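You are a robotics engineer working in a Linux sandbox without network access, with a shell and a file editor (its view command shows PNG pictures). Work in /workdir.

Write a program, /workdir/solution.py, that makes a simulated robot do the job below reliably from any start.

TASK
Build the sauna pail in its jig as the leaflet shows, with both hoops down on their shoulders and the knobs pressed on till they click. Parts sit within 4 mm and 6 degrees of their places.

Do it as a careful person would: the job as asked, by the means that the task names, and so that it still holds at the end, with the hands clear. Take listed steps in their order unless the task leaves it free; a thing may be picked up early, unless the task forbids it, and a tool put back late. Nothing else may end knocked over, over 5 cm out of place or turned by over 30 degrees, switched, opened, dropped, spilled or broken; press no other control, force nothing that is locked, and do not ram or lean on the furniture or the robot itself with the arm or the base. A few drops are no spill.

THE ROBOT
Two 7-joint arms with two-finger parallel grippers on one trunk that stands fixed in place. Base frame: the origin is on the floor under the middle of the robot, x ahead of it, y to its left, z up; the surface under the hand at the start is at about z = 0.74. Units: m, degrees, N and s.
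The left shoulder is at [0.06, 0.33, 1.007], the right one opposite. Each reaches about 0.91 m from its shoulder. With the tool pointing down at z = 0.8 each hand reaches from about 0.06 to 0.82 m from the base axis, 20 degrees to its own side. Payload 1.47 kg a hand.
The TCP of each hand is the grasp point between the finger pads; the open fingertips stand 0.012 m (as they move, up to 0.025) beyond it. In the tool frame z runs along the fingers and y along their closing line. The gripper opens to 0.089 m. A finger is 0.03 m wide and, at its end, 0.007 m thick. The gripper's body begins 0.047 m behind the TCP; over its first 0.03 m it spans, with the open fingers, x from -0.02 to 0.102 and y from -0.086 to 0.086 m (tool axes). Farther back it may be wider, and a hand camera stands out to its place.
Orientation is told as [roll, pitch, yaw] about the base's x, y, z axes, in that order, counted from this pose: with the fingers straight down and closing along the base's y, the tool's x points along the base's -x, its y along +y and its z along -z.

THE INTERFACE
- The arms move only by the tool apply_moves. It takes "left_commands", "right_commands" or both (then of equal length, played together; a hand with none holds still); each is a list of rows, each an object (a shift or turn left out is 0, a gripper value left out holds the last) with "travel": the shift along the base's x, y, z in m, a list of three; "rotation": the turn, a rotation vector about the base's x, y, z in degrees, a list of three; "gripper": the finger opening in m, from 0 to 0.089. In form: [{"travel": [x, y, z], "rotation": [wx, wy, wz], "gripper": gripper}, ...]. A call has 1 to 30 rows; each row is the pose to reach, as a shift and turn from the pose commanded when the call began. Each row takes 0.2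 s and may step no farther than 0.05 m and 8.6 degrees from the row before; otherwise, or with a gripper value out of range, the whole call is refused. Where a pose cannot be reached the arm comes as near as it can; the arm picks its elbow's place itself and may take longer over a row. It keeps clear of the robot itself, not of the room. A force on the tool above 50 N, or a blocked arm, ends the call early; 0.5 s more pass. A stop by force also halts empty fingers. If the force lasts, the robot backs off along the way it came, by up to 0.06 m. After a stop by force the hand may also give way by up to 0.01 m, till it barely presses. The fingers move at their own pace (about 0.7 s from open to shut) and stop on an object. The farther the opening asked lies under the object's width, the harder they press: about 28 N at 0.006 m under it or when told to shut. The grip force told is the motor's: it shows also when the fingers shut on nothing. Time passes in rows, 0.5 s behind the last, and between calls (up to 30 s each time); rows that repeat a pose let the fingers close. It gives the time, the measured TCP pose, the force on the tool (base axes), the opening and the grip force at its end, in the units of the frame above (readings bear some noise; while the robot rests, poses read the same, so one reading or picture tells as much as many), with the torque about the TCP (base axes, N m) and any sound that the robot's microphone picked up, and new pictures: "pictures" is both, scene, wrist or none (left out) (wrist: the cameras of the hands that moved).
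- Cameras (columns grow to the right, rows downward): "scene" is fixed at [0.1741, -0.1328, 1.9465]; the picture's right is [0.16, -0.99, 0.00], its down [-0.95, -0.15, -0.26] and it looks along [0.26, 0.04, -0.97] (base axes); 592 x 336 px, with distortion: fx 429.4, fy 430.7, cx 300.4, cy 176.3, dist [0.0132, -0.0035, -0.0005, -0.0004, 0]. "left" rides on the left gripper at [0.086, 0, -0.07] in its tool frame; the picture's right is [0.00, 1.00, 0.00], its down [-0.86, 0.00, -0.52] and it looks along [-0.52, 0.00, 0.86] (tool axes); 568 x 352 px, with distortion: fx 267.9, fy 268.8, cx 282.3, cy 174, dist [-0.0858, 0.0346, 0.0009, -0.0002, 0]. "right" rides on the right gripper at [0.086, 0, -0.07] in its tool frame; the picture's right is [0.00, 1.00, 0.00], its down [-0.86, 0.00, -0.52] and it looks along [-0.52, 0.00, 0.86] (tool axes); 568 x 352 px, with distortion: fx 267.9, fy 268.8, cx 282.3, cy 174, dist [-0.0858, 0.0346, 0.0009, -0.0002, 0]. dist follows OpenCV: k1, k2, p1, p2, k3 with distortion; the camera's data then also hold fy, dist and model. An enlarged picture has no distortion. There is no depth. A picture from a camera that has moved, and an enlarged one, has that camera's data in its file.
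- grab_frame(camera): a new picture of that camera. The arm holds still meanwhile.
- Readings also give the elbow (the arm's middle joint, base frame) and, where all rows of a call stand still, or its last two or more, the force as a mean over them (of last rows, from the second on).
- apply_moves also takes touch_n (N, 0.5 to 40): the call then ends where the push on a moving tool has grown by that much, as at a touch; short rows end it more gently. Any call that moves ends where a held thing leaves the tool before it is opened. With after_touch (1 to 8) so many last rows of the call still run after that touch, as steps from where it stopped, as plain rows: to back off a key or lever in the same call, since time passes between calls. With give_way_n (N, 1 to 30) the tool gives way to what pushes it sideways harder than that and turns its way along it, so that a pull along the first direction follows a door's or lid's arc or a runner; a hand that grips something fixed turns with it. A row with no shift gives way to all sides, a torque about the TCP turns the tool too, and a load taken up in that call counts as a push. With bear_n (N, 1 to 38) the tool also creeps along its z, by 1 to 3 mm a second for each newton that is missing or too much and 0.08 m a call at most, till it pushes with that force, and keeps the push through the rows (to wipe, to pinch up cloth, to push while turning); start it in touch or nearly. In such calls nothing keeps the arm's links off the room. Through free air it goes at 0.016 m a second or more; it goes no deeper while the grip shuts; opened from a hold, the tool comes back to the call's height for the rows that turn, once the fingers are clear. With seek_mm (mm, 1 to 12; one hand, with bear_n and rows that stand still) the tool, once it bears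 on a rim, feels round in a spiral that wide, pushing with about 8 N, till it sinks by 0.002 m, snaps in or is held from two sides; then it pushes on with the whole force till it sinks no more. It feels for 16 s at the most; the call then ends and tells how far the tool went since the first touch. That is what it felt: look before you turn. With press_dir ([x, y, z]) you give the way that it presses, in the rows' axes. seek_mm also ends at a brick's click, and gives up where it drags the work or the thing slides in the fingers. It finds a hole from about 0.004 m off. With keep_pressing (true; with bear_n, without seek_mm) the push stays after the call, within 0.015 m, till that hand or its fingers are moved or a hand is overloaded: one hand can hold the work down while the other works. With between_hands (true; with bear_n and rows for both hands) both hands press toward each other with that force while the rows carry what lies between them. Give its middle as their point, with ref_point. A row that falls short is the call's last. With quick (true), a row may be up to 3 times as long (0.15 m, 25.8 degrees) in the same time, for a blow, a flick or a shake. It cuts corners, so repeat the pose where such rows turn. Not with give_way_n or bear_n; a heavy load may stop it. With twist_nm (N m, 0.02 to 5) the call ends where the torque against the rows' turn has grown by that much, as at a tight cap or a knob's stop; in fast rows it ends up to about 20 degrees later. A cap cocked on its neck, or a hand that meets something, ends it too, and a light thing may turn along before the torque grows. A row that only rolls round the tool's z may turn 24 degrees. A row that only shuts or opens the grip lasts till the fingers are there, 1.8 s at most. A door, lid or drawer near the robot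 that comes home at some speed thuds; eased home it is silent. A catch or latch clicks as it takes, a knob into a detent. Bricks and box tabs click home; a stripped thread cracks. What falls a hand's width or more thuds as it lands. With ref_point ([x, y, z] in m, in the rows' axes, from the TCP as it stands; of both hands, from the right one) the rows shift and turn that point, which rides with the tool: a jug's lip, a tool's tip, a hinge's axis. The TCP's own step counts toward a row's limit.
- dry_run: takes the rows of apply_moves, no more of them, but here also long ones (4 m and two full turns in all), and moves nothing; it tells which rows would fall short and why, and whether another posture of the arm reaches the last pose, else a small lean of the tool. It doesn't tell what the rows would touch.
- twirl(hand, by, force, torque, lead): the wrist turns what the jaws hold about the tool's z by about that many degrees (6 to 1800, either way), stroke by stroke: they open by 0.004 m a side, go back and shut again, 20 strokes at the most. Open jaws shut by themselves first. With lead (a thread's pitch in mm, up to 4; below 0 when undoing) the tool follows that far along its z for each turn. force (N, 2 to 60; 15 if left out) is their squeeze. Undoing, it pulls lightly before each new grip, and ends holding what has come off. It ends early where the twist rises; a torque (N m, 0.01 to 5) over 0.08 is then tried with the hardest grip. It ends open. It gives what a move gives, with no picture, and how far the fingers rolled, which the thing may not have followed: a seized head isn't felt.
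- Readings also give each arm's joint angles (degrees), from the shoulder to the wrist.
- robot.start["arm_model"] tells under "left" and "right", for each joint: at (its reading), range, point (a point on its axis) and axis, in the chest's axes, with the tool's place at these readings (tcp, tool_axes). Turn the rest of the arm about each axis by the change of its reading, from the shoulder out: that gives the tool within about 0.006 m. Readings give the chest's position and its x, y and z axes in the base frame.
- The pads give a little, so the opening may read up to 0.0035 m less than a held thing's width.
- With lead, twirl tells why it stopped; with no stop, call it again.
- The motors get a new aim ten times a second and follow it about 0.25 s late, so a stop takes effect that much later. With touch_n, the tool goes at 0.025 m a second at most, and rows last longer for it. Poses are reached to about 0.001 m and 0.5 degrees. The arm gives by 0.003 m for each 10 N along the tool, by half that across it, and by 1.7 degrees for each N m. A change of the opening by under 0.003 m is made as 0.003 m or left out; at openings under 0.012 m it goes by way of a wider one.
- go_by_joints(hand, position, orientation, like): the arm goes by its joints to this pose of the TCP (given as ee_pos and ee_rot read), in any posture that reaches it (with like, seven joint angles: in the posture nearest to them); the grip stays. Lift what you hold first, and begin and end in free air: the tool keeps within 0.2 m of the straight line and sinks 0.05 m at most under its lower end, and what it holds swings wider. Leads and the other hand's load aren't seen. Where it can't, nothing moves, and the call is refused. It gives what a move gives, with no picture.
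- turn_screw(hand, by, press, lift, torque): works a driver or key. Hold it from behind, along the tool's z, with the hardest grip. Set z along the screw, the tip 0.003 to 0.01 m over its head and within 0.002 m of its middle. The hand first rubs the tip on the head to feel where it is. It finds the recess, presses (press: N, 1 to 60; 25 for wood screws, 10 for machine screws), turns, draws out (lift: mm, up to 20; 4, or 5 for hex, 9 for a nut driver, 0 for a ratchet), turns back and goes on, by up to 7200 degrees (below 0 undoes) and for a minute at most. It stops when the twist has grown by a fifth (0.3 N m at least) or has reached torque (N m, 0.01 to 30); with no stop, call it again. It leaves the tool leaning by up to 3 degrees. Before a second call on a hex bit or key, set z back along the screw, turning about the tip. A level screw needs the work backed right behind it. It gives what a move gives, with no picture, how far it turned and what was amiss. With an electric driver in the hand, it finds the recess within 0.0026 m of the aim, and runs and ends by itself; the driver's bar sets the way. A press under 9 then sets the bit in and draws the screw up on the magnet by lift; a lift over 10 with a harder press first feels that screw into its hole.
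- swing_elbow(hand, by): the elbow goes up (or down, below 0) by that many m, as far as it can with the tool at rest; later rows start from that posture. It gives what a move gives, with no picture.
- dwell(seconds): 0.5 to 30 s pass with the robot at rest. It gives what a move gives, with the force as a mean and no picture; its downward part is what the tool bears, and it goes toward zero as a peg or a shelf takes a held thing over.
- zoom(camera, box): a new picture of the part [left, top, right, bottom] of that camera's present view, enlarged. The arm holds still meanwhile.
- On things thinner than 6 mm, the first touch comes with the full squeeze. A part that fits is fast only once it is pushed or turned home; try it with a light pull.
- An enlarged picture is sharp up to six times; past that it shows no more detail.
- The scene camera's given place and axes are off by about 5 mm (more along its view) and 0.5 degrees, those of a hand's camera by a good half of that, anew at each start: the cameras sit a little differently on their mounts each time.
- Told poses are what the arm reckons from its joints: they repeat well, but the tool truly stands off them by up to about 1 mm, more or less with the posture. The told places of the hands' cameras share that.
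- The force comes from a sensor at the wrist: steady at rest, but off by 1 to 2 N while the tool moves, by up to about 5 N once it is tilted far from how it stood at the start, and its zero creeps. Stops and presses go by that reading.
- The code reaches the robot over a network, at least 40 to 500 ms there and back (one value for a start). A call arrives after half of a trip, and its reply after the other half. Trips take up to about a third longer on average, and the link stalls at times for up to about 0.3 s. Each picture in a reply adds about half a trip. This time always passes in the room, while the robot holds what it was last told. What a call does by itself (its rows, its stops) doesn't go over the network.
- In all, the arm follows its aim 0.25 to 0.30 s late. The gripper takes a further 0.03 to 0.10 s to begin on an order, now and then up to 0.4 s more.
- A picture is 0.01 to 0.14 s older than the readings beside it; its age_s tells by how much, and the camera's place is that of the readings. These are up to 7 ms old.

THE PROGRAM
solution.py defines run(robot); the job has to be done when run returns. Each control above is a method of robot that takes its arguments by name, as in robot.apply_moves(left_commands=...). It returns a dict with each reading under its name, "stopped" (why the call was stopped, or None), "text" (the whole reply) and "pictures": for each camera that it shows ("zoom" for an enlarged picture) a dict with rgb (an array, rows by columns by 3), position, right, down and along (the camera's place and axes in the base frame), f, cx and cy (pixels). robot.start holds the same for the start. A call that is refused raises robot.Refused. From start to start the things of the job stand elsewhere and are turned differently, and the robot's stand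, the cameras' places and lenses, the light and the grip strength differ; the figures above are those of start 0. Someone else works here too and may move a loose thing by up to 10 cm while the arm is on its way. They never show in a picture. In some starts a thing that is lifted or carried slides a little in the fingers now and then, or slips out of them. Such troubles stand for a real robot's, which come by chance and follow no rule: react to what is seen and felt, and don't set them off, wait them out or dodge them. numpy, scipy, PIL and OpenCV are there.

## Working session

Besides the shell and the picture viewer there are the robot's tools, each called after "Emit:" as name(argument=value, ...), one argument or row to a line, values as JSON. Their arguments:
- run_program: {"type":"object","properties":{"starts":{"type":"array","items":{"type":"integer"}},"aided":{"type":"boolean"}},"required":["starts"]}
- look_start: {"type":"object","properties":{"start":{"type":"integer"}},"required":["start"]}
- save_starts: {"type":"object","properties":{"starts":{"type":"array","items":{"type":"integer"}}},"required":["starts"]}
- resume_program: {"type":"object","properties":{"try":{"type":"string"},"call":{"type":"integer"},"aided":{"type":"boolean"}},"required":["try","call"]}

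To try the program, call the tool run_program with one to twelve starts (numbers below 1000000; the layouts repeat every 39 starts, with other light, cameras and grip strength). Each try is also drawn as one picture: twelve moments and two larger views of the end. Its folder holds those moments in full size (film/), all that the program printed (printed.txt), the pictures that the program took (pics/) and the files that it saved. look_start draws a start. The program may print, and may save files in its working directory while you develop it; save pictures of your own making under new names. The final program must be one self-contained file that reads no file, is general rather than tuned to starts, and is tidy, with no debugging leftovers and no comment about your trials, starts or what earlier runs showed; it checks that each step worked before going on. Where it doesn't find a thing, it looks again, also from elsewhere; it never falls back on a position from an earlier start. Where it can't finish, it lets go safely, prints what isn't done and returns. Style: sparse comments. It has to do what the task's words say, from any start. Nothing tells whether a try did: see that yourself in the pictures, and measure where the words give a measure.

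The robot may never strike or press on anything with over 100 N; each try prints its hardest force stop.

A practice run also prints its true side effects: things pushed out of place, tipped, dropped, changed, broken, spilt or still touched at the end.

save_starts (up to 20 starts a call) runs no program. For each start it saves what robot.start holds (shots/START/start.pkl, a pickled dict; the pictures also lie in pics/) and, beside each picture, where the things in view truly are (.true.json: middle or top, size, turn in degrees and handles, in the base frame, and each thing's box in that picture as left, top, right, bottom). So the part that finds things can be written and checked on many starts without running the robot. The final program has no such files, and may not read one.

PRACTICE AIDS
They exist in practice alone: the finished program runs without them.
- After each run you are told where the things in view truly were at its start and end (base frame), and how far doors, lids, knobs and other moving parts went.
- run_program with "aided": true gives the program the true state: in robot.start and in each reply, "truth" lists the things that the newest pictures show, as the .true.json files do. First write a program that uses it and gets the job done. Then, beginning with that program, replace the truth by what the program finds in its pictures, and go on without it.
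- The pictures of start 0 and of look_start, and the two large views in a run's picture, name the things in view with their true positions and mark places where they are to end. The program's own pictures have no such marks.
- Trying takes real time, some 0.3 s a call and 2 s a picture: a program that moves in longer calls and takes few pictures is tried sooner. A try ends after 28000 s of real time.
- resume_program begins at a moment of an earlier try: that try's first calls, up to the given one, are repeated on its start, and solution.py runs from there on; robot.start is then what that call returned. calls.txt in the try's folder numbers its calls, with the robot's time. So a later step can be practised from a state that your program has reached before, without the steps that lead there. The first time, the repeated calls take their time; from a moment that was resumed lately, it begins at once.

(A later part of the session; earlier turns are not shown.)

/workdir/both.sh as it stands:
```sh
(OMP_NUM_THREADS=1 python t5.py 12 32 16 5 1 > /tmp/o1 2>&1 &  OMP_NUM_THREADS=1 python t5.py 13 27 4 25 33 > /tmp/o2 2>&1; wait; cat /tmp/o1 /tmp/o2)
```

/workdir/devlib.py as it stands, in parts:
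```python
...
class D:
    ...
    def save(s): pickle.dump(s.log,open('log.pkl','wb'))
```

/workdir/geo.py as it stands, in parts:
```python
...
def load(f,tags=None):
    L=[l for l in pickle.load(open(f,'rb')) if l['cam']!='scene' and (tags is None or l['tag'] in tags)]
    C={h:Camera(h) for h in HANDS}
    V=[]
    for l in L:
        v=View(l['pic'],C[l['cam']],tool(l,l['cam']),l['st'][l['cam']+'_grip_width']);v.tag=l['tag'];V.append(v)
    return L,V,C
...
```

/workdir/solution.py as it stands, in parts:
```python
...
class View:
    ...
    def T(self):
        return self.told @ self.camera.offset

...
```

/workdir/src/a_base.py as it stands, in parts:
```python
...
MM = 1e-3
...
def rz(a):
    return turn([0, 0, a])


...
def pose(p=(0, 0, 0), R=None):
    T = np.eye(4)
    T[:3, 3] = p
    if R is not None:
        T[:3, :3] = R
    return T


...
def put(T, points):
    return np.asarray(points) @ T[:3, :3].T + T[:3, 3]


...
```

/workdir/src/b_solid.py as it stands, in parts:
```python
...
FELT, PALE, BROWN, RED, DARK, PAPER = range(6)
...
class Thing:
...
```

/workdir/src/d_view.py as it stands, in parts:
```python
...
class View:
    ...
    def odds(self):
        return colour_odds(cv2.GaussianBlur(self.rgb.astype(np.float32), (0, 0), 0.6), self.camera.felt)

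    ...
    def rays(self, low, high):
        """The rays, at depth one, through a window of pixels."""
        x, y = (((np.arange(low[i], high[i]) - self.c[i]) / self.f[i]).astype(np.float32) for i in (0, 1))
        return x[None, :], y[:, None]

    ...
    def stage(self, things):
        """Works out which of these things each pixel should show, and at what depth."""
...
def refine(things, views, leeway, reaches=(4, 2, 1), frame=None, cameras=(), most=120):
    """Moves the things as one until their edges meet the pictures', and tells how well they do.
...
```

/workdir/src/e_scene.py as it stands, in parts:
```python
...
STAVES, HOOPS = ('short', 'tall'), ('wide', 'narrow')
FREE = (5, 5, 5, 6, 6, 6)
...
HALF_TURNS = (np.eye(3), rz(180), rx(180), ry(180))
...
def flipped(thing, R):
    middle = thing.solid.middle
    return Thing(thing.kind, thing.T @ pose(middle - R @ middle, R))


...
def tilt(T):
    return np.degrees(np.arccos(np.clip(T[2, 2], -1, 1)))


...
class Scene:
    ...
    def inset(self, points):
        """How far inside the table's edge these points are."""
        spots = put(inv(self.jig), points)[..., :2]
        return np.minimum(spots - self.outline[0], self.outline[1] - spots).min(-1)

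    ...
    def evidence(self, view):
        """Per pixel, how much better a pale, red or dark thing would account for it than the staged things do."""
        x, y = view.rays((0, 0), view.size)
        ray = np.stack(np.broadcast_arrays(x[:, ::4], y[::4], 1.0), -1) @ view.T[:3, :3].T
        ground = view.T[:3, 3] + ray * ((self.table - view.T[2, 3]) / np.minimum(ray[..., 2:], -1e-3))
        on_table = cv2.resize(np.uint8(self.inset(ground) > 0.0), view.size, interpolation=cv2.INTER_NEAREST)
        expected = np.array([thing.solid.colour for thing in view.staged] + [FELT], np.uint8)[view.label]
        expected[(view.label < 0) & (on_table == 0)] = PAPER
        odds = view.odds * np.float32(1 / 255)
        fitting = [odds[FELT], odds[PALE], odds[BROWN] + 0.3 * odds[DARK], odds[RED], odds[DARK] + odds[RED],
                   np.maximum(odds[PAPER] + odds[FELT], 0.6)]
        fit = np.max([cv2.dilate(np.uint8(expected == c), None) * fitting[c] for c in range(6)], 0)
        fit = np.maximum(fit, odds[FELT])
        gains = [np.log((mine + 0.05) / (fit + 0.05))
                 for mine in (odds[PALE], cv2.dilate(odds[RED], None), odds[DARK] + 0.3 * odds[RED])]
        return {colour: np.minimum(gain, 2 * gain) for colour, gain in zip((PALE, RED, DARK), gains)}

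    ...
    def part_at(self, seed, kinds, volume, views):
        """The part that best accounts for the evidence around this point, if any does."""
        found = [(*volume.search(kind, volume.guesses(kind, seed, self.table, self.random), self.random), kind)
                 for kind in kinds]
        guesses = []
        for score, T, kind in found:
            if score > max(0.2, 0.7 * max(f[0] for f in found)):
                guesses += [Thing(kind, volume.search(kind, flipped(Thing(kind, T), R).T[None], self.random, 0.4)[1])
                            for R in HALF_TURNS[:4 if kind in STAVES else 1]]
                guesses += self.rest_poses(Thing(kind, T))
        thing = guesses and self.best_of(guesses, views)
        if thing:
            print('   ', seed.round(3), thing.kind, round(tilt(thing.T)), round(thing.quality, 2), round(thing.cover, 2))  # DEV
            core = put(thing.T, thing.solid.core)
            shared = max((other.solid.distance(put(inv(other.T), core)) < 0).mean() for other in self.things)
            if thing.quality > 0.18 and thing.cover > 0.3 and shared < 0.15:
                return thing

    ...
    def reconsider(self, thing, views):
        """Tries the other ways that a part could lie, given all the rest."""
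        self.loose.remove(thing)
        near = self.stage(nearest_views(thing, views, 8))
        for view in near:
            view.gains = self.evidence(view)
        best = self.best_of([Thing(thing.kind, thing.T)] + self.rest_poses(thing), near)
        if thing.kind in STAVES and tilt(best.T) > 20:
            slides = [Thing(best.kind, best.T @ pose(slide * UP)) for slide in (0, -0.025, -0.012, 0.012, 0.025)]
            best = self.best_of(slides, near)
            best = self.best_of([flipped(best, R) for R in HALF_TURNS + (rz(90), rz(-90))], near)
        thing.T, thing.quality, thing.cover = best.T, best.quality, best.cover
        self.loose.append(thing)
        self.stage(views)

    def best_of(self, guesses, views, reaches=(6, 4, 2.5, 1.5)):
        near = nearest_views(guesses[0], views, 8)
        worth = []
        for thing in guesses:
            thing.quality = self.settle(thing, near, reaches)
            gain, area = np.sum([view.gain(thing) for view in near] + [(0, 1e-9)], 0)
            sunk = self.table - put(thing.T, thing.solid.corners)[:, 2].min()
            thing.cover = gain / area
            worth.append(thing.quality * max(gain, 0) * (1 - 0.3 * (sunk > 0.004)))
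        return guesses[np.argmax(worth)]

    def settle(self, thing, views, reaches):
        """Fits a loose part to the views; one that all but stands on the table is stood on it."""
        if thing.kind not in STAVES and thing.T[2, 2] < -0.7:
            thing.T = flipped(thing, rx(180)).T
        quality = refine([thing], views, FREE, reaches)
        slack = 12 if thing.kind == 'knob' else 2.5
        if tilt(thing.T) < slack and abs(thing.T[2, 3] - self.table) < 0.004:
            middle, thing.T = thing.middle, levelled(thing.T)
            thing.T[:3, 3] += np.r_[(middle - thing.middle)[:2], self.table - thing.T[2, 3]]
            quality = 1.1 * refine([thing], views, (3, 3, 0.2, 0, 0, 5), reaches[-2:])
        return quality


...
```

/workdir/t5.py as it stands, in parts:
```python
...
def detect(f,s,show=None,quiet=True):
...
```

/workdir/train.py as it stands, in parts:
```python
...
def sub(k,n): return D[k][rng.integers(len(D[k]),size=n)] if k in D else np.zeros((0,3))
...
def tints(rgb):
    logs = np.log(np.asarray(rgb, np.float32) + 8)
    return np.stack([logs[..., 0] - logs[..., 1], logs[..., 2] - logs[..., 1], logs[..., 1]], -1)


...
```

View /workdir/v/a.png

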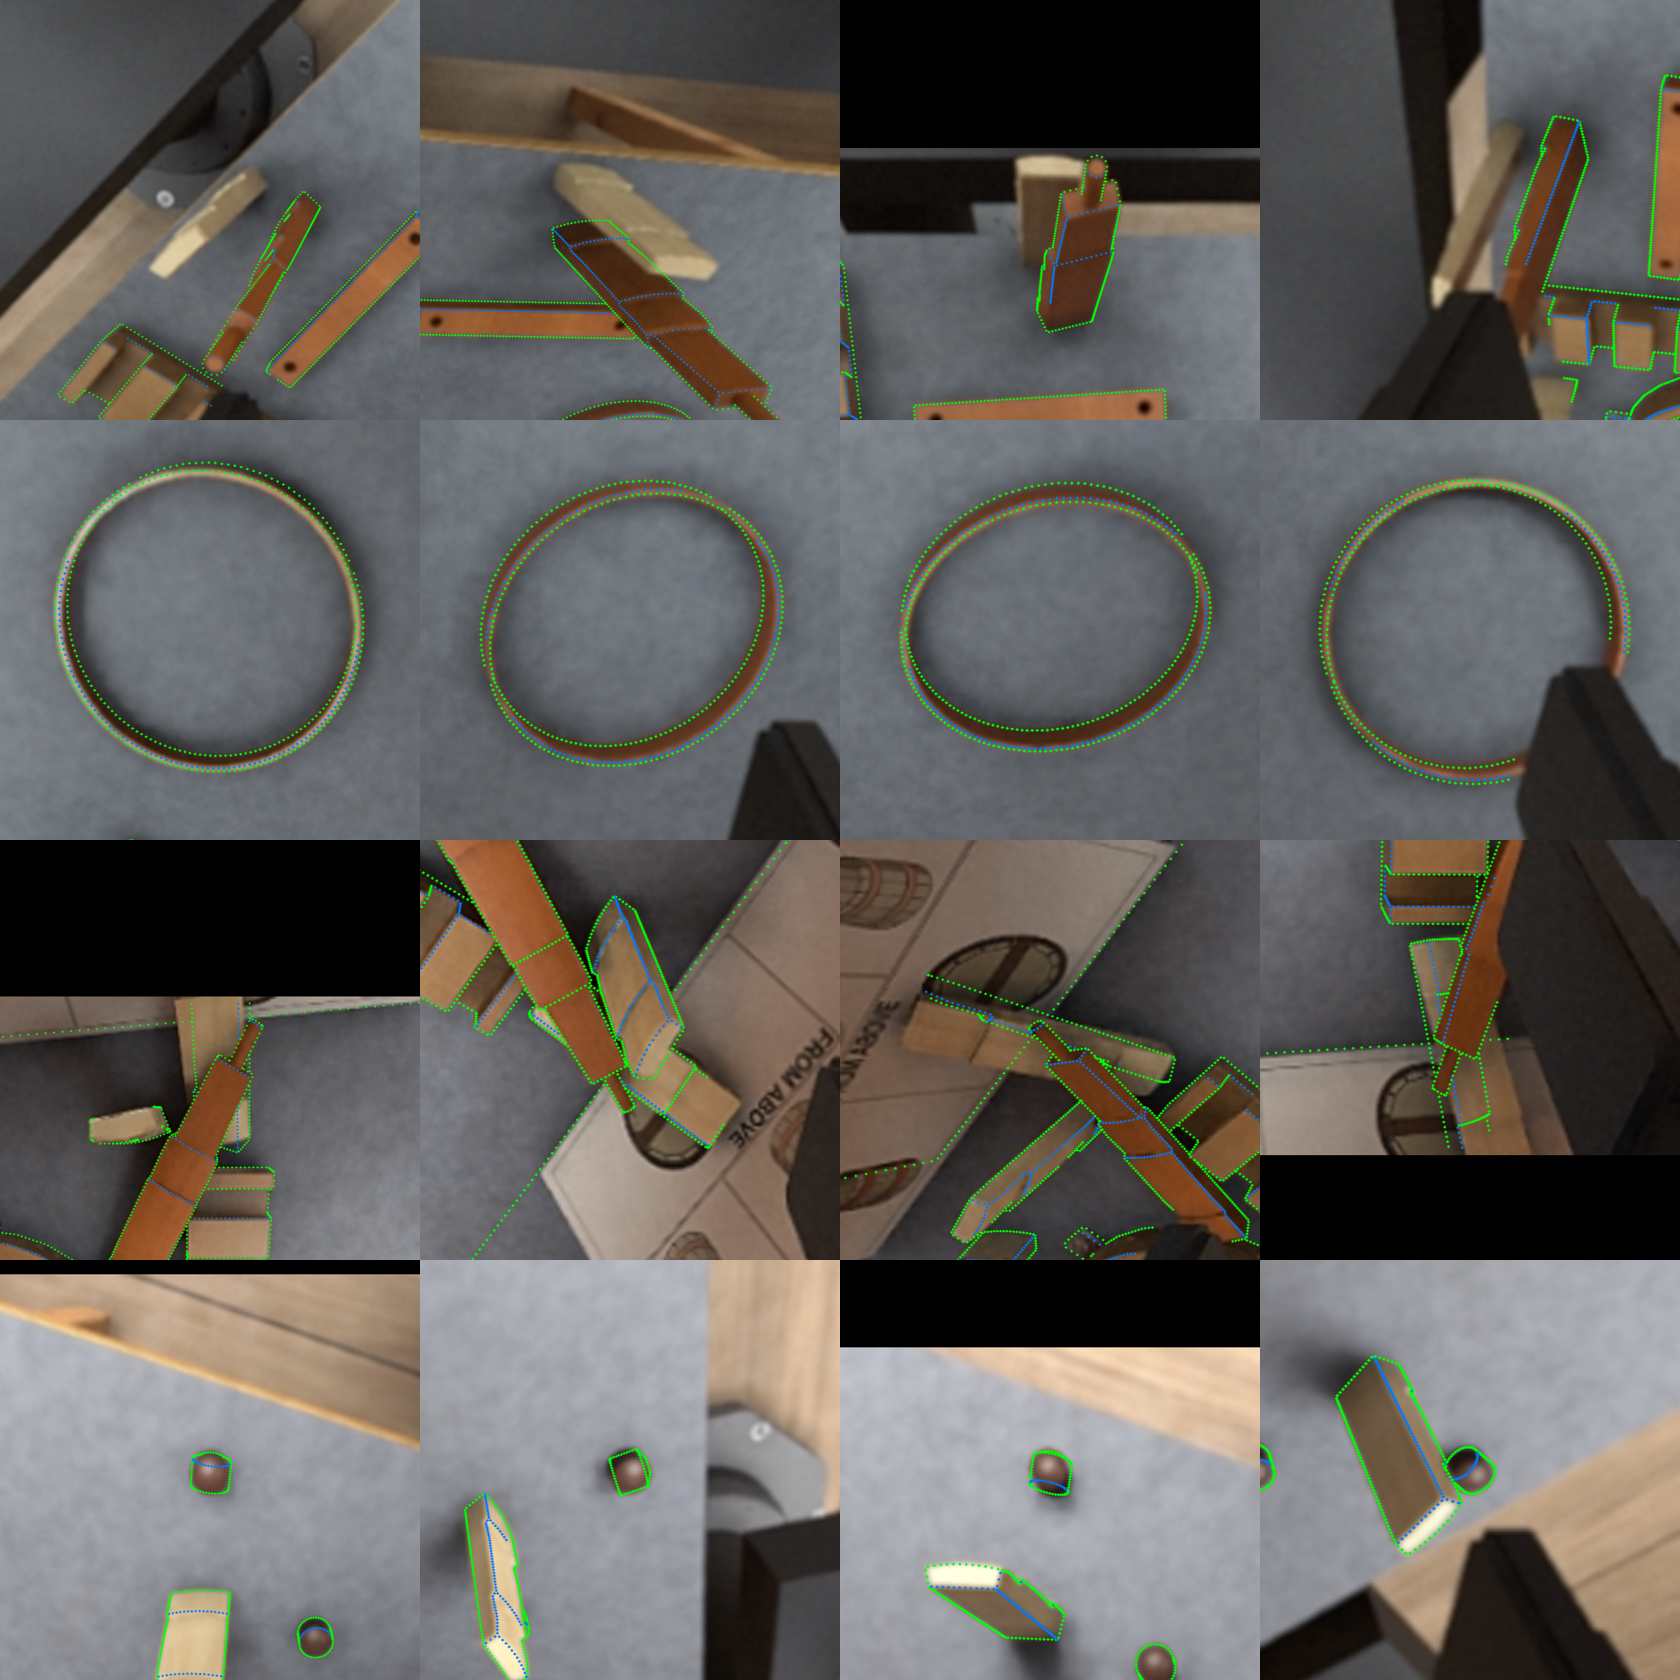

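```bash
cd /workdir; python - <<'E'
s=open('src/e_scene.py').read()
s=s.replace("np.maximum(odds[PAPER] + odds[FELT], 0.6)]","odds[PAPER] + odds[FELT] + 0.5 * (odds[PALE] + odds[RED] + odds[DARK])]")
s=s.replace("""            worth.append(thing.quality * max(gain, 0) * (1 - 0.3 * (sunk > 0.004)))
""","""            likely = 0.5 if thing.kind not in STAVES and tilt(thing.T) > 1 else 0.7 if sunk > 0.004 else 1
            worth.append(likely * thing.quality * max(gain, 0))
""")
s=s.replace("""        quality = refine([thing], views, FREE, reaches)
        slack = 12 if thing.kind == 'knob' else 2.5
        if tilt(thing.T) < slack and abs(thing.T[2, 3] - self.table) < 0.004:
""","""        standing = tilt(thing.T) < 0.5 and abs(thing.T[2, 3] - self.table) < MM
        quality = refine([thing], views, (5, 5, 0.2, 0, 0, 6) if standing else FREE, reaches)
        if tilt(thing.T) < 2.5 and abs(thing.T[2, 3] - self.table) < 0.004:
""")
s=s.replace("""            best = self.best_of([flipped(best, R) for R in HALF_TURNS + (rz(90), rz(-90))], near)
""","""            best = self.best_of([flipped(best, R @ rz(roll)) for R in HALF_TURNS for roll in (0, 90)], near)
            best = self.best_of([Thing(best.kind, best.T @ pose([x, y, 0])) for x, y in
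                                 ((0, 0), (0.007, 0), (-0.007, 0), (0, 0.008), (0, -0.008))], near)
""")
open('src/e_scene.py','w').write(s)
E
sh both.sh | grep -v ^yaw
```

```text
12 t [ 5.   0.6 22.3] jig [ 430.3 -129.8  740.7] leaf [239.  65.] -4 edge 0.214 missing []
   median err [1.16 0.26] [('short', 88), ('short', 78)] min q [0.18 0.32 0.38] cover [0.49 1.19 2.15]
32 t [ 4.5  0.6 22.3] jig [ 430.5 -130.3  739.2] leaf [227.  17.] 4 edge 0.215 missing []
   BAD wide [0.491, 0.302, 0.748] 32.0 0 d 3.4 dyaw 0 tilt 0.0
   median err [1.08 0.45] [('short', 87), ('short', 79)] min q [0.26 0.32 0.42] cover [0.73 0.98 1.45]
   surplus knob [ 0.916 -0.069  0.825] 58 0.32254280551324505 1.6445027456139205
   surplus knob [ 0.486 -0.359  0.75 ] 0 0.5507454917993607 0.6717078926073494
16 t [ 4.7  0.7 29.8] jig [580.5  19.9 741.2] leaf [208. 103.] 0 edge 0.213 missing []
   BAD short [0.367, 0.112, 0.749] -75.0 88 d 31.4 dyaw 0 tilt 85.7
   median err [1.6  0.08] [('short', 88), ('short', 88), ('short', 86), ('short', 88), ('tall', 94), ('knob', 90)] min q [0.26 0.33 0.38] cover [1.14 1.4  1.7 ]
   surplus tall [0.737 0.045 0.861] 136 0.18209021972494646 0.4627290079711667
   surplus knob [ 0.789 -0.15   0.751] 0 0.15632368562495247 2.137154342648813
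   surplus knob [ 0.446 -0.542  0.751] 0 0.3043807285651689 0.31135474823954395
5 t [ 4.9  0.7 25.1] jig [430.6 -80.  741.9] leaf [238.  80.] -7 edge 0.207 missing []
   median err [2.5  0.72] [('short', 88), ('knob', 26)] min q [0.23 0.29 0.29] cover [0.69 1.35 1.77]
1 t [ 4.3  0.7 22.9] jig [ 478.6 -129.4  740.3] leaf [223. -13.] 0 edge 0.215 missing []
   median err [1.72 0.21] [('short', 89), ('tall', 82)] min q [0.32 0.36 0.42] cover [0.93 1.37 1.46]
13 t [ 4.4  0.6 15.3] jig [579.8 -80.4 742. ] leaf [250. -40.] 3 edge 0.212 missing []
   median err [2.4  0.51] [('short', 81)] min q [0.35 0.38 0.44] cover [1.54 1.59 1.61]
27 t [ 4.3  0.7 28.2] jig [ 530.1 -180.5  741.4] leaf [ 235. -197.] 4 edge 0.218 missing []
   median err [1.92 0.19] [('short', 52), ('tall', 73)] min q [0.3  0.35 0.37] cover [0.98 1.18 1.41]
4 t [ 4.9  0.6 17.4] jig [580.5 -30.5 741. ] leaf [263.  14.] -2 edge 0.212 missing []
   median err [1.73 0.46] [] min q [0.29 0.36 0.36] cover [0.96 1.11 1.69]
25 t [ 4.5  0.7 20.8] jig [ 479.5 -130.5  739.9] leaf [237.  24.] -8 edge 0.216 missing []
   median err [1.   0.27] [('tall', 83)] min q [0.28 0.3  0.44] cover [1.47 1.59 1.59]
33 t [ 4.6  0.7 17.8] jig [429.8 -79.6 740.6] leaf [ 240. -130.] 1 edge 0.214 missing []
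   median err [1.19 0.38] [('short', 88), ('tall', 90)] min q [0.27 0.3  0.32] cover [1.17 1.36 1.72]
```

```bash
cd /workdir; cat train.py; cat > t7.py <<'E'
exec(open('t5.py').read().split("if __name__")[0])
out={}
for s in map(int,sys.argv[2:]):
    S,V,C=detect(glob.glob(f'runs/009_start{s}/log.pkl')[0],s)
    sv=S.stage([v for v in V if v.tag=='survey'])
    pickle.dump((S.fixtures and [(t.kind,t.T) for t in S.fixtures],[(t.kind,t.T) for t in S.loose],S.outline,{h:c.offset for h,c in C.items()}),open(f'/tmp/scene{s}.pkl','wb'))
    for v in sv:
        f=tints(cv2.GaussianBlur(v.rgb.astype(np.float32),(0,0),0.6))-v.camera.felt
        for i,t in enumerate(v.staged):
            if t.kind=='knob' and abs(t.T[2,3]-S.table)>0.004: continue
            m=cv2.erode(np.uint8((v.label==i)&~v.blind),np.ones((3,3)))>0
            k=t.kind+('_lying' if t.kind in STAVES and tilt(t.T)>20 else '')
            x=f[m];out.setdefault(k,[]).append(x[np.random.permutation(len(x))[:60]])
        x,y=v.rays((0,0),v.size);ray=np.stack(np.broadcast_arrays(x,y,1.0),-1)@v.T[:3,:3].T
        g=v.T[:3,3]+ray*((S.table-v.T[2,3])/np.minimum(ray[...,2:],-1e-3))
        m=cv2.erode(np.uint8((v.label<0)&~v.blind&(S.inset(g)>0.03)&(g[...,0]<S.jig[0,3]+0.2)),np.ones((7,7)))>0
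        x=f[m];out.setdefault('felt',[]).append(x[np.random.permutation(len(x))[:400]])
pickle.dump({k:np.concatenate(v) for k,v in out.items()},open(f'/tmp/feat{sys.argv[1]}.pkl','wb'))
E
(OMP_NUM_THREADS=1 python t7.py a 12 32 16 5 1 > /tmp/o1 2>&1 &  OMP_NUM_THREADS=1 python t7.py b 13 27 4 25 33 > /tmp/o2 2>&1; wait; tail -2 /tmp/o1)
python - <<'E'
import pickle,numpy as np
from PIL import Image,ImageDraw
A,B=[pickle.load(open(f'/tmp/feat{x}.pkl','rb')) for x in 'ab']
F={k:np.concatenate([d[k] for d in (A,B) if k in d]) for k in {*A,*B}}
pickle.dump(F,open('/workdir/feat2.pkl','wb'))
print({k:len(v) for k,v in F.items()})
col=dict(felt='gray',short='gold',short_lying='yellow',tall='red',tall_lying='pink',wide='magenta',narrow='magenta',bar='orange',knob='cyan',rim='brown',rack='green',leaflet='white',base='olive')
im=Image.new('RGB',(1600,800));d=ImageDraw.Draw(im)
for k,c in col.items():
    for x in F[k][np.random.permutation(len(F[k]))[:2500]]:
        d.point((100+x[0]*800,120-x[1]*700),c);d.point((900+x[0]*800,200-x[2]*250),c)
im.save('/workdir/v/a.png')
E
```

```text
import pickle,numpy as np
D=pickle.load(open('feat.pkl','rb'));rng=np.random.default_rng(0)
def sub(k,n): return D[k][rng.integers(len(D[k]),size=n)] if k in D else np.zeros((0,3))
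def em(X,K,it=60):
    o=np.argsort(X[:,2]-X[:,0]);R=np.zeros((len(X),K))
    for k,i in enumerate(np.array_split(o,K)): R[i,k]=1
    U=np.ones((len(X),K))
    for _ in range(it):
        P=[];out=[]
        for k in range(K):
            w=R[:,k]*U[:,k];m=w@X/w.sum();S=((X-m).T*w)@(X-m)/R[:,k].sum()+np.diag([.012,.012,.08])**2
            d=((X-m)@np.linalg.inv(S)*(X-m)).sum(1);U[:,k]=9/(6+d)
            P.append(R[:,k].mean()/np.sqrt(np.linalg.det(S))*(1+d/6)**-4.5);out.append((R[:,k].mean(),m,S))
        P=np.array(P).T;R=P/P.sum(1,keepdims=True)
    return out
felt=sub('felt',20000);felt=felt[(felt[:,0]<0.15)&(felt[:,1]>-0.12)]
pale=np.r_[sub('short',14000),sub('base',6000)];pale=pale[(pale[:,0]<0.33)&(pale[:,1]<-0.08)]
if 'lying' in D: a=sub('lying',5000);pale=np.r_[pale,a[(a[:,0]<.3)&(a[:,2]>-.3)]]
brown=np.r_[sub('rim',6000),sub('left rack',4000),sub('right rack',4000),sub('floor',3000)];brown=brown[(brown[:,0]>0.1)&(brown[:,0]<0.5)]
red=np.r_[sub('tall',8000),sub('wide',3000),sub('narrow',3000),sub('bar',5000)];red=red[red[:,0]>0.28]
knob=sub('knob',5000) if 'knob' in D else rng.normal([.3,-.15,-1],[.09,.06,.35],(3000,3))
paper=sub('leaflet',9000) if 'leaflet' in D else rng.normal([.08,-.1,.3],[.03,.03,.3],(3000,3))
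knob=knob[knob[:,0]>.1];paper=paper[(paper[:,1]>-.2)&(paper[:,2]>-.7)]
rows=[]
for name,X,K,w in (('FELT',felt,2,1.5),('PALE',pale,3,1),('BROWN',brown,3,1),('RED',red,3,.7),('DARK',knob,1,.15),('PAPER',paper,1,.25)):
    for p,m,S in em(X,K):
        sd=np.sqrt(np.diag(S));C=S/np.outer(sd,sd)
        rows.append(f"    ({name}, {p*w:.2f}, ({m[0]:.3f}, {m[1]:.3f}, {m[2]:.2f}), ({sd[0]:.3f}, {sd[1]:.3f}, {sd[2]:.2f}), ({C[0,1]:.2f}, {C[0,2]:.2f}, {C[1,2]:.2f})),")
print('\n'.join(rows))
open('src/c_tints.py','w').write('''

# ---------------------------------------------------------------- colours

# Log red/green, blue/green and green, less the felt's: class, share, mean, spread, correlations.
TINTS = (
'''+'\n'.join(rows)+'''
)
TINT_LOW, TINT_STEP, TINT_BINS = np.float32([-0.3, -1.1, -2.6]), np.float32([0.015, 0.015, 0.1]), (90, 90, 40)


@functools.cache
def tint_table():
    cells = TINT_LOW + np.indices(TINT_BINS).reshape(3, -1).T * TINT_STEP
    odds = np.zeros((6, len(cells)))
    for colour, share, mean, spread_, (a, b, c) in TINTS:
        C = np.array([[1, a, b], [a, 1, c], [b, c, 1]])
        z = (cells - mean) / spread_
        far = (z @ np.linalg.inv(C) * z).sum(1)
        odds[colour] += share / np.prod(spread_) / np.sqrt(np.linalg.det(C)) * (1 + far / 6) ** -4.5
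    return (255 * odds / odds.sum(0)).astype(np.uint8)


def tints(rgb):
    logs = np.log(np.asarray(rgb, np.float32) + 8)
    return np.stack([logs[..., 0] - logs[..., 1], logs[..., 2] - logs[..., 1], logs[..., 1]], -1)


def colour_odds(rgb, felt):
    """For each class of colour, how likely (0 to 255) each pixel belongs to it."""
    cell = np.rint((tints(rgb) - felt - TINT_LOW) / TINT_STEP).astype(np.int32)
    odds = tint_table().take(np.ravel_multi_index(np.moveaxis(cell, -1, 0), TINT_BINS, mode='clip'), 1)
    glare = (rgb[..., 0] > 248) & (rgb[..., 1] > 235)
    odds[PALE, glare], odds[PAPER, glare] = 220, np.minimum(odds[PAPER, glare], 150)
    return odds
''')
1 t [ 4.6  0.7 22.8] jig [ 478.6 -129.4  740.3] leaf [223. -13.] 0 edge 0.215 missing []
   median err [1.72 0.21] [('short', 89), ('tall', 82)] min q [0.32 0.36 0.42] cover [0.93 1.37 1.46]
{'short_lying': 10448, 'tall_lying': 4283, 'bar': 6296, 'felt': 64000, 'leaflet': 9366, 'wide': 7295, 'rack': 17394, 'base': 9062, 'knob': 9615, 'tall': 10729, 'floor': 9411, 'rim': 9600, 'short': 74534, 'narrow': 7095}
```

View /workdir/v/a.png

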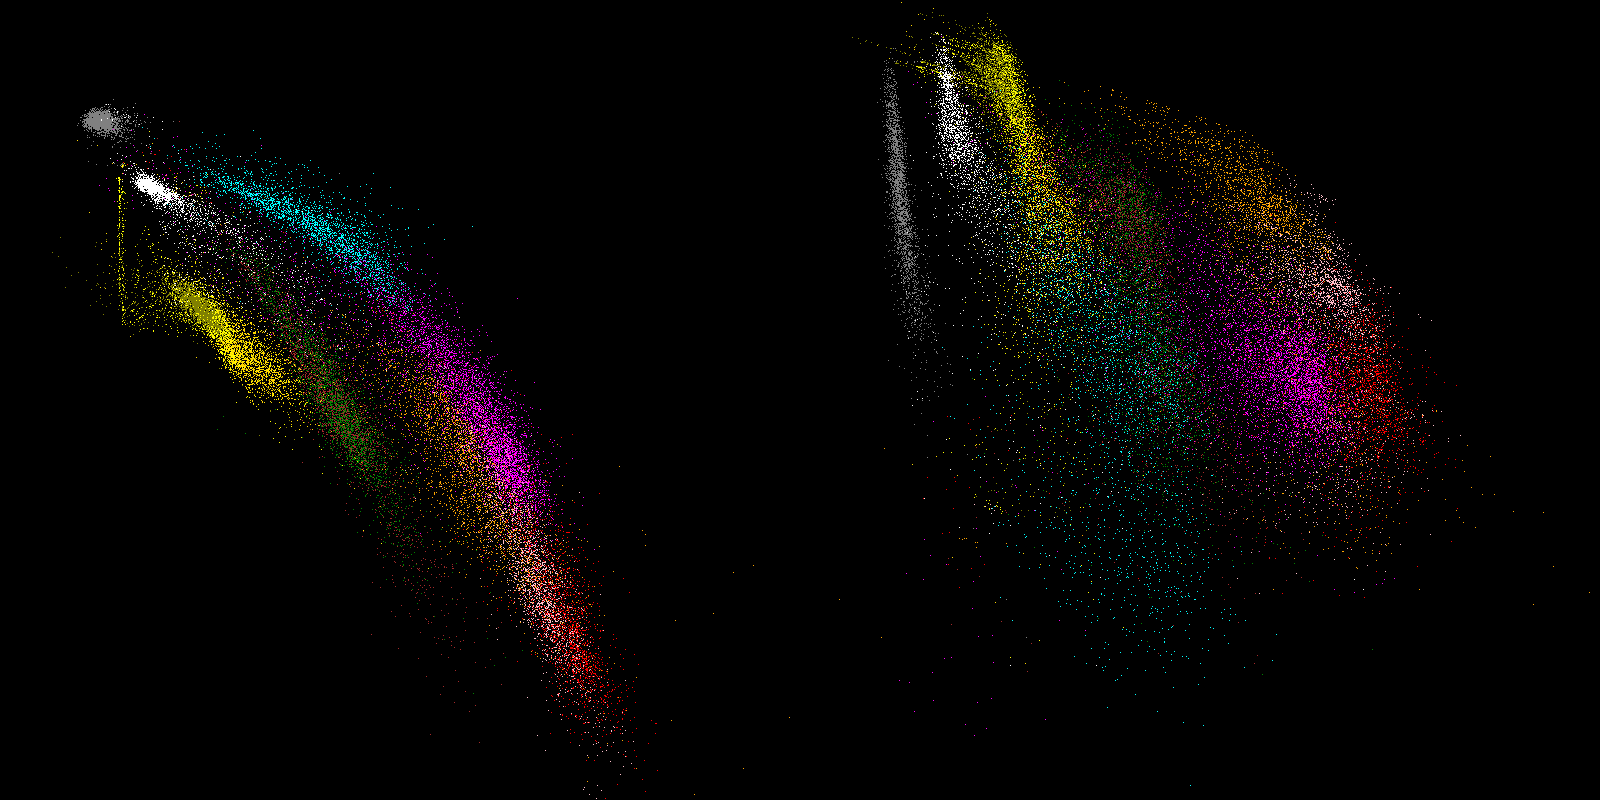

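```bash
cd /workdir; python - <<'E'
s=open('train.py').read()
s=s.replace("feat.pkl","feat2.pkl").replace("if 'lying' in D: a=sub('lying',5000)","if 1: a=sub('short_lying',5000)")
s=s.replace("sub('left rack',4000),sub('right rack',4000)","sub('rack',8000)").replace("sub('tall',8000)","sub('tall',6000),sub('tall_lying',2000)")
s=s.replace("('RED',red,3,.7),('DARK',knob,1,.15),('PAPER',paper,1,.25)","('RED',red,4,.7),('DARK',knob,2,.25),('PAPER',paper,2,.25)")
open('train.py','w').write(s)
s=open('src/e_scene.py').read()
s=s.replace("""            if thing.quality > 0.18 and thing.cover > 0.3 and shared < 0.15:
""","""            low = put(thing.T, thing.solid.corners)[:, 2].min() < self.table + 0.045
            if thing.quality > 0.18 and thing.cover > 0.3 and shared < 0.15 and (low or thing.kind != 'knob'):
""")
open('src/e_scene.py','w').write(s)
E
python train.py; sh both.sh | grep -v ^yaw
```

```text
    (FELT, 0.04, (0.020, -0.009, -0.37), (0.022, 0.017, 0.23), (-0.18, -0.55, 0.25)),
    (FELT, 1.46, (0.000, -0.002, 0.03), (0.017, 0.015, 0.27), (-0.08, -0.46, 0.04)),
    (PALE, 0.02, (0.153, -0.227, -0.65), (0.035, 0.066, 0.41), (-0.48, -0.15, -0.55)),
    (PALE, 0.52, (0.185, -0.335, -0.04), (0.033, 0.039, 0.23), (-0.66, -0.42, 0.13)),
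    (PALE, 0.46, (0.123, -0.272, 0.44), (0.034, 0.035, 0.16), (-0.67, -0.46, 0.35)),
    (BROWN, 0.39, (0.326, -0.465, -0.75), (0.044, 0.092, 0.26), (-0.84, -0.48, 0.43)),
    (BROWN, 0.13, (0.224, -0.256, -0.54), (0.059, 0.086, 0.35), (-0.92, -0.49, 0.40)),
    (BROWN, 0.48, (0.281, -0.387, -0.09), (0.037, 0.068, 0.21), (-0.83, -0.51, 0.35)),
    (RED, 0.20, (0.579, -0.722, -0.71), (0.035, 0.075, 0.24), (-0.71, -0.33, 0.25)),
    (RED, 0.23, (0.501, -0.480, -0.72), (0.041, 0.075, 0.22), (-0.74, -0.29, 0.19)),
    (RED, 0.08, (0.400, -0.315, -0.58), (0.053, 0.067, 0.27), (-0.78, -0.34, 0.21)),
    (RED, 0.19, (0.444, -0.483, -0.07), (0.059, 0.095, 0.23), (-0.80, -0.62, 0.31)),
    (DARK, 0.06, (0.279, -0.144, -1.41), (0.063, 0.055, 0.24), (-0.70, -0.34, 0.13)),
    (DARK, 0.19, (0.258, -0.150, -0.54), (0.062, 0.044, 0.32), (-0.85, -0.61, 0.47)),
    (PAPER, 0.05, (0.145, -0.151, -0.15), (0.043, 0.038, 0.19), (-0.66, -0.17, -0.07)),
    (PAPER, 0.20, (0.070, -0.100, 0.30), (0.022, 0.020, 0.19), (-0.52, -0.48, 0.38)),
12 t [ 4.6  0.6 21.4] jig [ 430.3 -129.8  740.7] leaf [239.  65.] -4 edge 0.214 missing []
   median err [1.18 0.27] [('short', 88), ('short', 78)] min q [0.31 0.36 0.46] cover [1.51 1.68 2.18]
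32 t [ 4.5  0.6 23.1] jig [ 430.5 -130.3  739.2] leaf [227.  17.] 4 edge 0.215 missing []
   BAD wide [0.491, 0.302, 0.748] 32.0 0 d 3.6 dyaw 0 tilt 0.0
   median err [1.06 0.45] [('short', 87), ('short', 79)] min q [0.24 0.3  0.41] cover [0.99 1.51 1.85]
16 t [ 4.4  0.7 30.3] jig [580.5  19.9 741.2] leaf [208. 103.] 0 edge 0.213 missing ['short']
   BAD short [0.367, 0.112, 0.749] -75.0 88 d 40.5 dyaw 0 tilt 87.3
   BAD short [0.386, 0.026, 0.749] -5.0 88 d 47.7 dyaw 0 tilt 87.3
   median err [1.58 0.08] [('short', 87), ('short', 88), ('tall', 94), ('short', 88)] min q [0.21 0.3  0.34] cover [1.72 1.74 1.77]
   surplus knob [ 0.794 -0.181  0.79 ] 10 0.26227467518491066 2.1861427966610143
5 t [ 4.5  0.6 23. ] jig [430.6 -79.9 741.9] leaf [240.  80.] -7 edge 0.207 missing []
   median err [2.48 0.57] [('short', 88)] min q [0.27 0.29 0.29] cover [0.69 1.61 1.96]
1 t [ 4.5  0.7 24.1] jig [ 478.6 -129.4  740.4] leaf [225. -13.] 0 edge 0.215 missing []
   median err [1.74 0.24] [('short', 89), ('tall', 82)] min q [0.3  0.35 0.47] cover [1.55 1.83 1.9 ]
13 t [ 4.7  0.7 15.8] jig [579.8 -80.4 742. ] leaf [250. -40.] 3 edge 0.212 missing []
   median err [2.42 0.5 ] [('short', 81)] min q [0.33 0.39 0.42] cover [1.63 1.94 2.22]
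   surplus tall [ 0.845 -0.199  0.833] 139 0.29534934671360735 0.5642985332683386
27 t [ 4.2  0.6 26.8] jig [ 530.1 -180.5  741.4] leaf [225. -77.] 5 edge 0.218 missing []
   median err [1.94 0.16] [('tall', 73), ('short', 52)] min q [0.27 0.34 0.36] cover [1.16 1.33 1.77]
4 t [ 4.4  0.6 15.1] jig [580.5 -30.5 741. ] leaf [261.  17.] -3 edge 0.212 missing []
   median err [1.73 0.56] [] min q [0.27 0.34 0.36] cover [1.76 1.95 1.97]
25 t [ 4.6  0.6 19.6] jig [ 479.6 -130.5  739.9] leaf [239.  26.] -9 edge 0.216 missing []
   median err [0.99 0.27] [('tall', 83)] min q [0.28 0.29 0.47] cover [1.53 1.71 1.76]
33 t [ 4.3  0.6 21.3] jig [429.9 -79.6 740.6] leaf [ 240. -127.] 0 edge 0.214 missing []
   median err [1.17 0.5 ] [('short', 88), ('tall', 90)] min q [0.27 0.3  0.47] cover [1.76 2.04 2.31]
```

```bash
cd /workdir; wc -l src/*.py; ls /tmp/scene*.pkl; python - <<'E'
import pickle
s=pickle.load(open('shots/3/start.pkl','rb'))
print(s.keys())
print(s['arm_model']['left'])
E
```

```text
  153 src/a_base.py
   97 src/b_solid.py
   74 src/c_parts.py
   50 src/c_tints.py
  251 src/d_view.py
  349 src/e_scene.py
   89 src/f_rig.py
 1063 total
/tmp/scene1.pkl
/tmp/scene12.pkl
/tmp/scene13.pkl
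/tmp/scene16.pkl
/tmp/scene25.pkl
/tmp/scene27.pkl
/tmp/scene32.pkl
/tmp/scene33.pkl
/tmp/scene4.pkl
/tmp/scene5.pkl
dict_keys(['stopped', 'text', 'clock', 'left_ee_pos', 'left_ee_rot', 'left_ft_force', 'left_wrist_torque', 'left_grip_width', 'left_finger_force', 'left_joint angles', 'left_elbow', 'right_ee_pos', 'right_ee_rot', 'right_ft_force', 'right_wrist_torque', 'right_grip_width', 'right_finger_force', 'right_joint angles', 'right_elbow', 'chest position', 'chest axes', 'pictures', 'arm_model'])
{'at': [-62.6, -22.31, 30.66, 122.85, 11.45, 76.86, 143.5], 'range': [[-175.0, 175.0], [-116.0, 118.0], [-175.0, 175.0], [-3.0, 181.0], [-175.0, 175.0], [-95.0, 178.0], [-175.0, 175.0]], 'point': [[0.06, 0.33, 0.0], [0.06, 0.33, 0.0], [0.0088, 0.2312, 0.2711], [0.0518, 0.256, 0.2882], [0.343, 0.4523, 0.2842], [0.343, 0.4523, 0.2842], [0.404, 0.4975, 0.1872]], 'axis': [[0.0, 0.0, -1.0], [-0.8878, 0.4603, 0.0], [0.1747, 0.3371, -0.9251], [-0.5465, 0.8148, 0.1936], [-0.7828, -0.5791, 0.2276], [-0.5947, 0.804, 0.0003], [0.0004, -0.0001, 1.0]], 'slides': [False, False, False, False, False, False, False], 'tcp': [0.404, 0.4975, 0.0374], 'tool_axes': [[-1.0, 0.0003, 0.0004], [0.0003, 1.0, 0.0001], [-0.0004, 0.0001, -1.0]]}
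```

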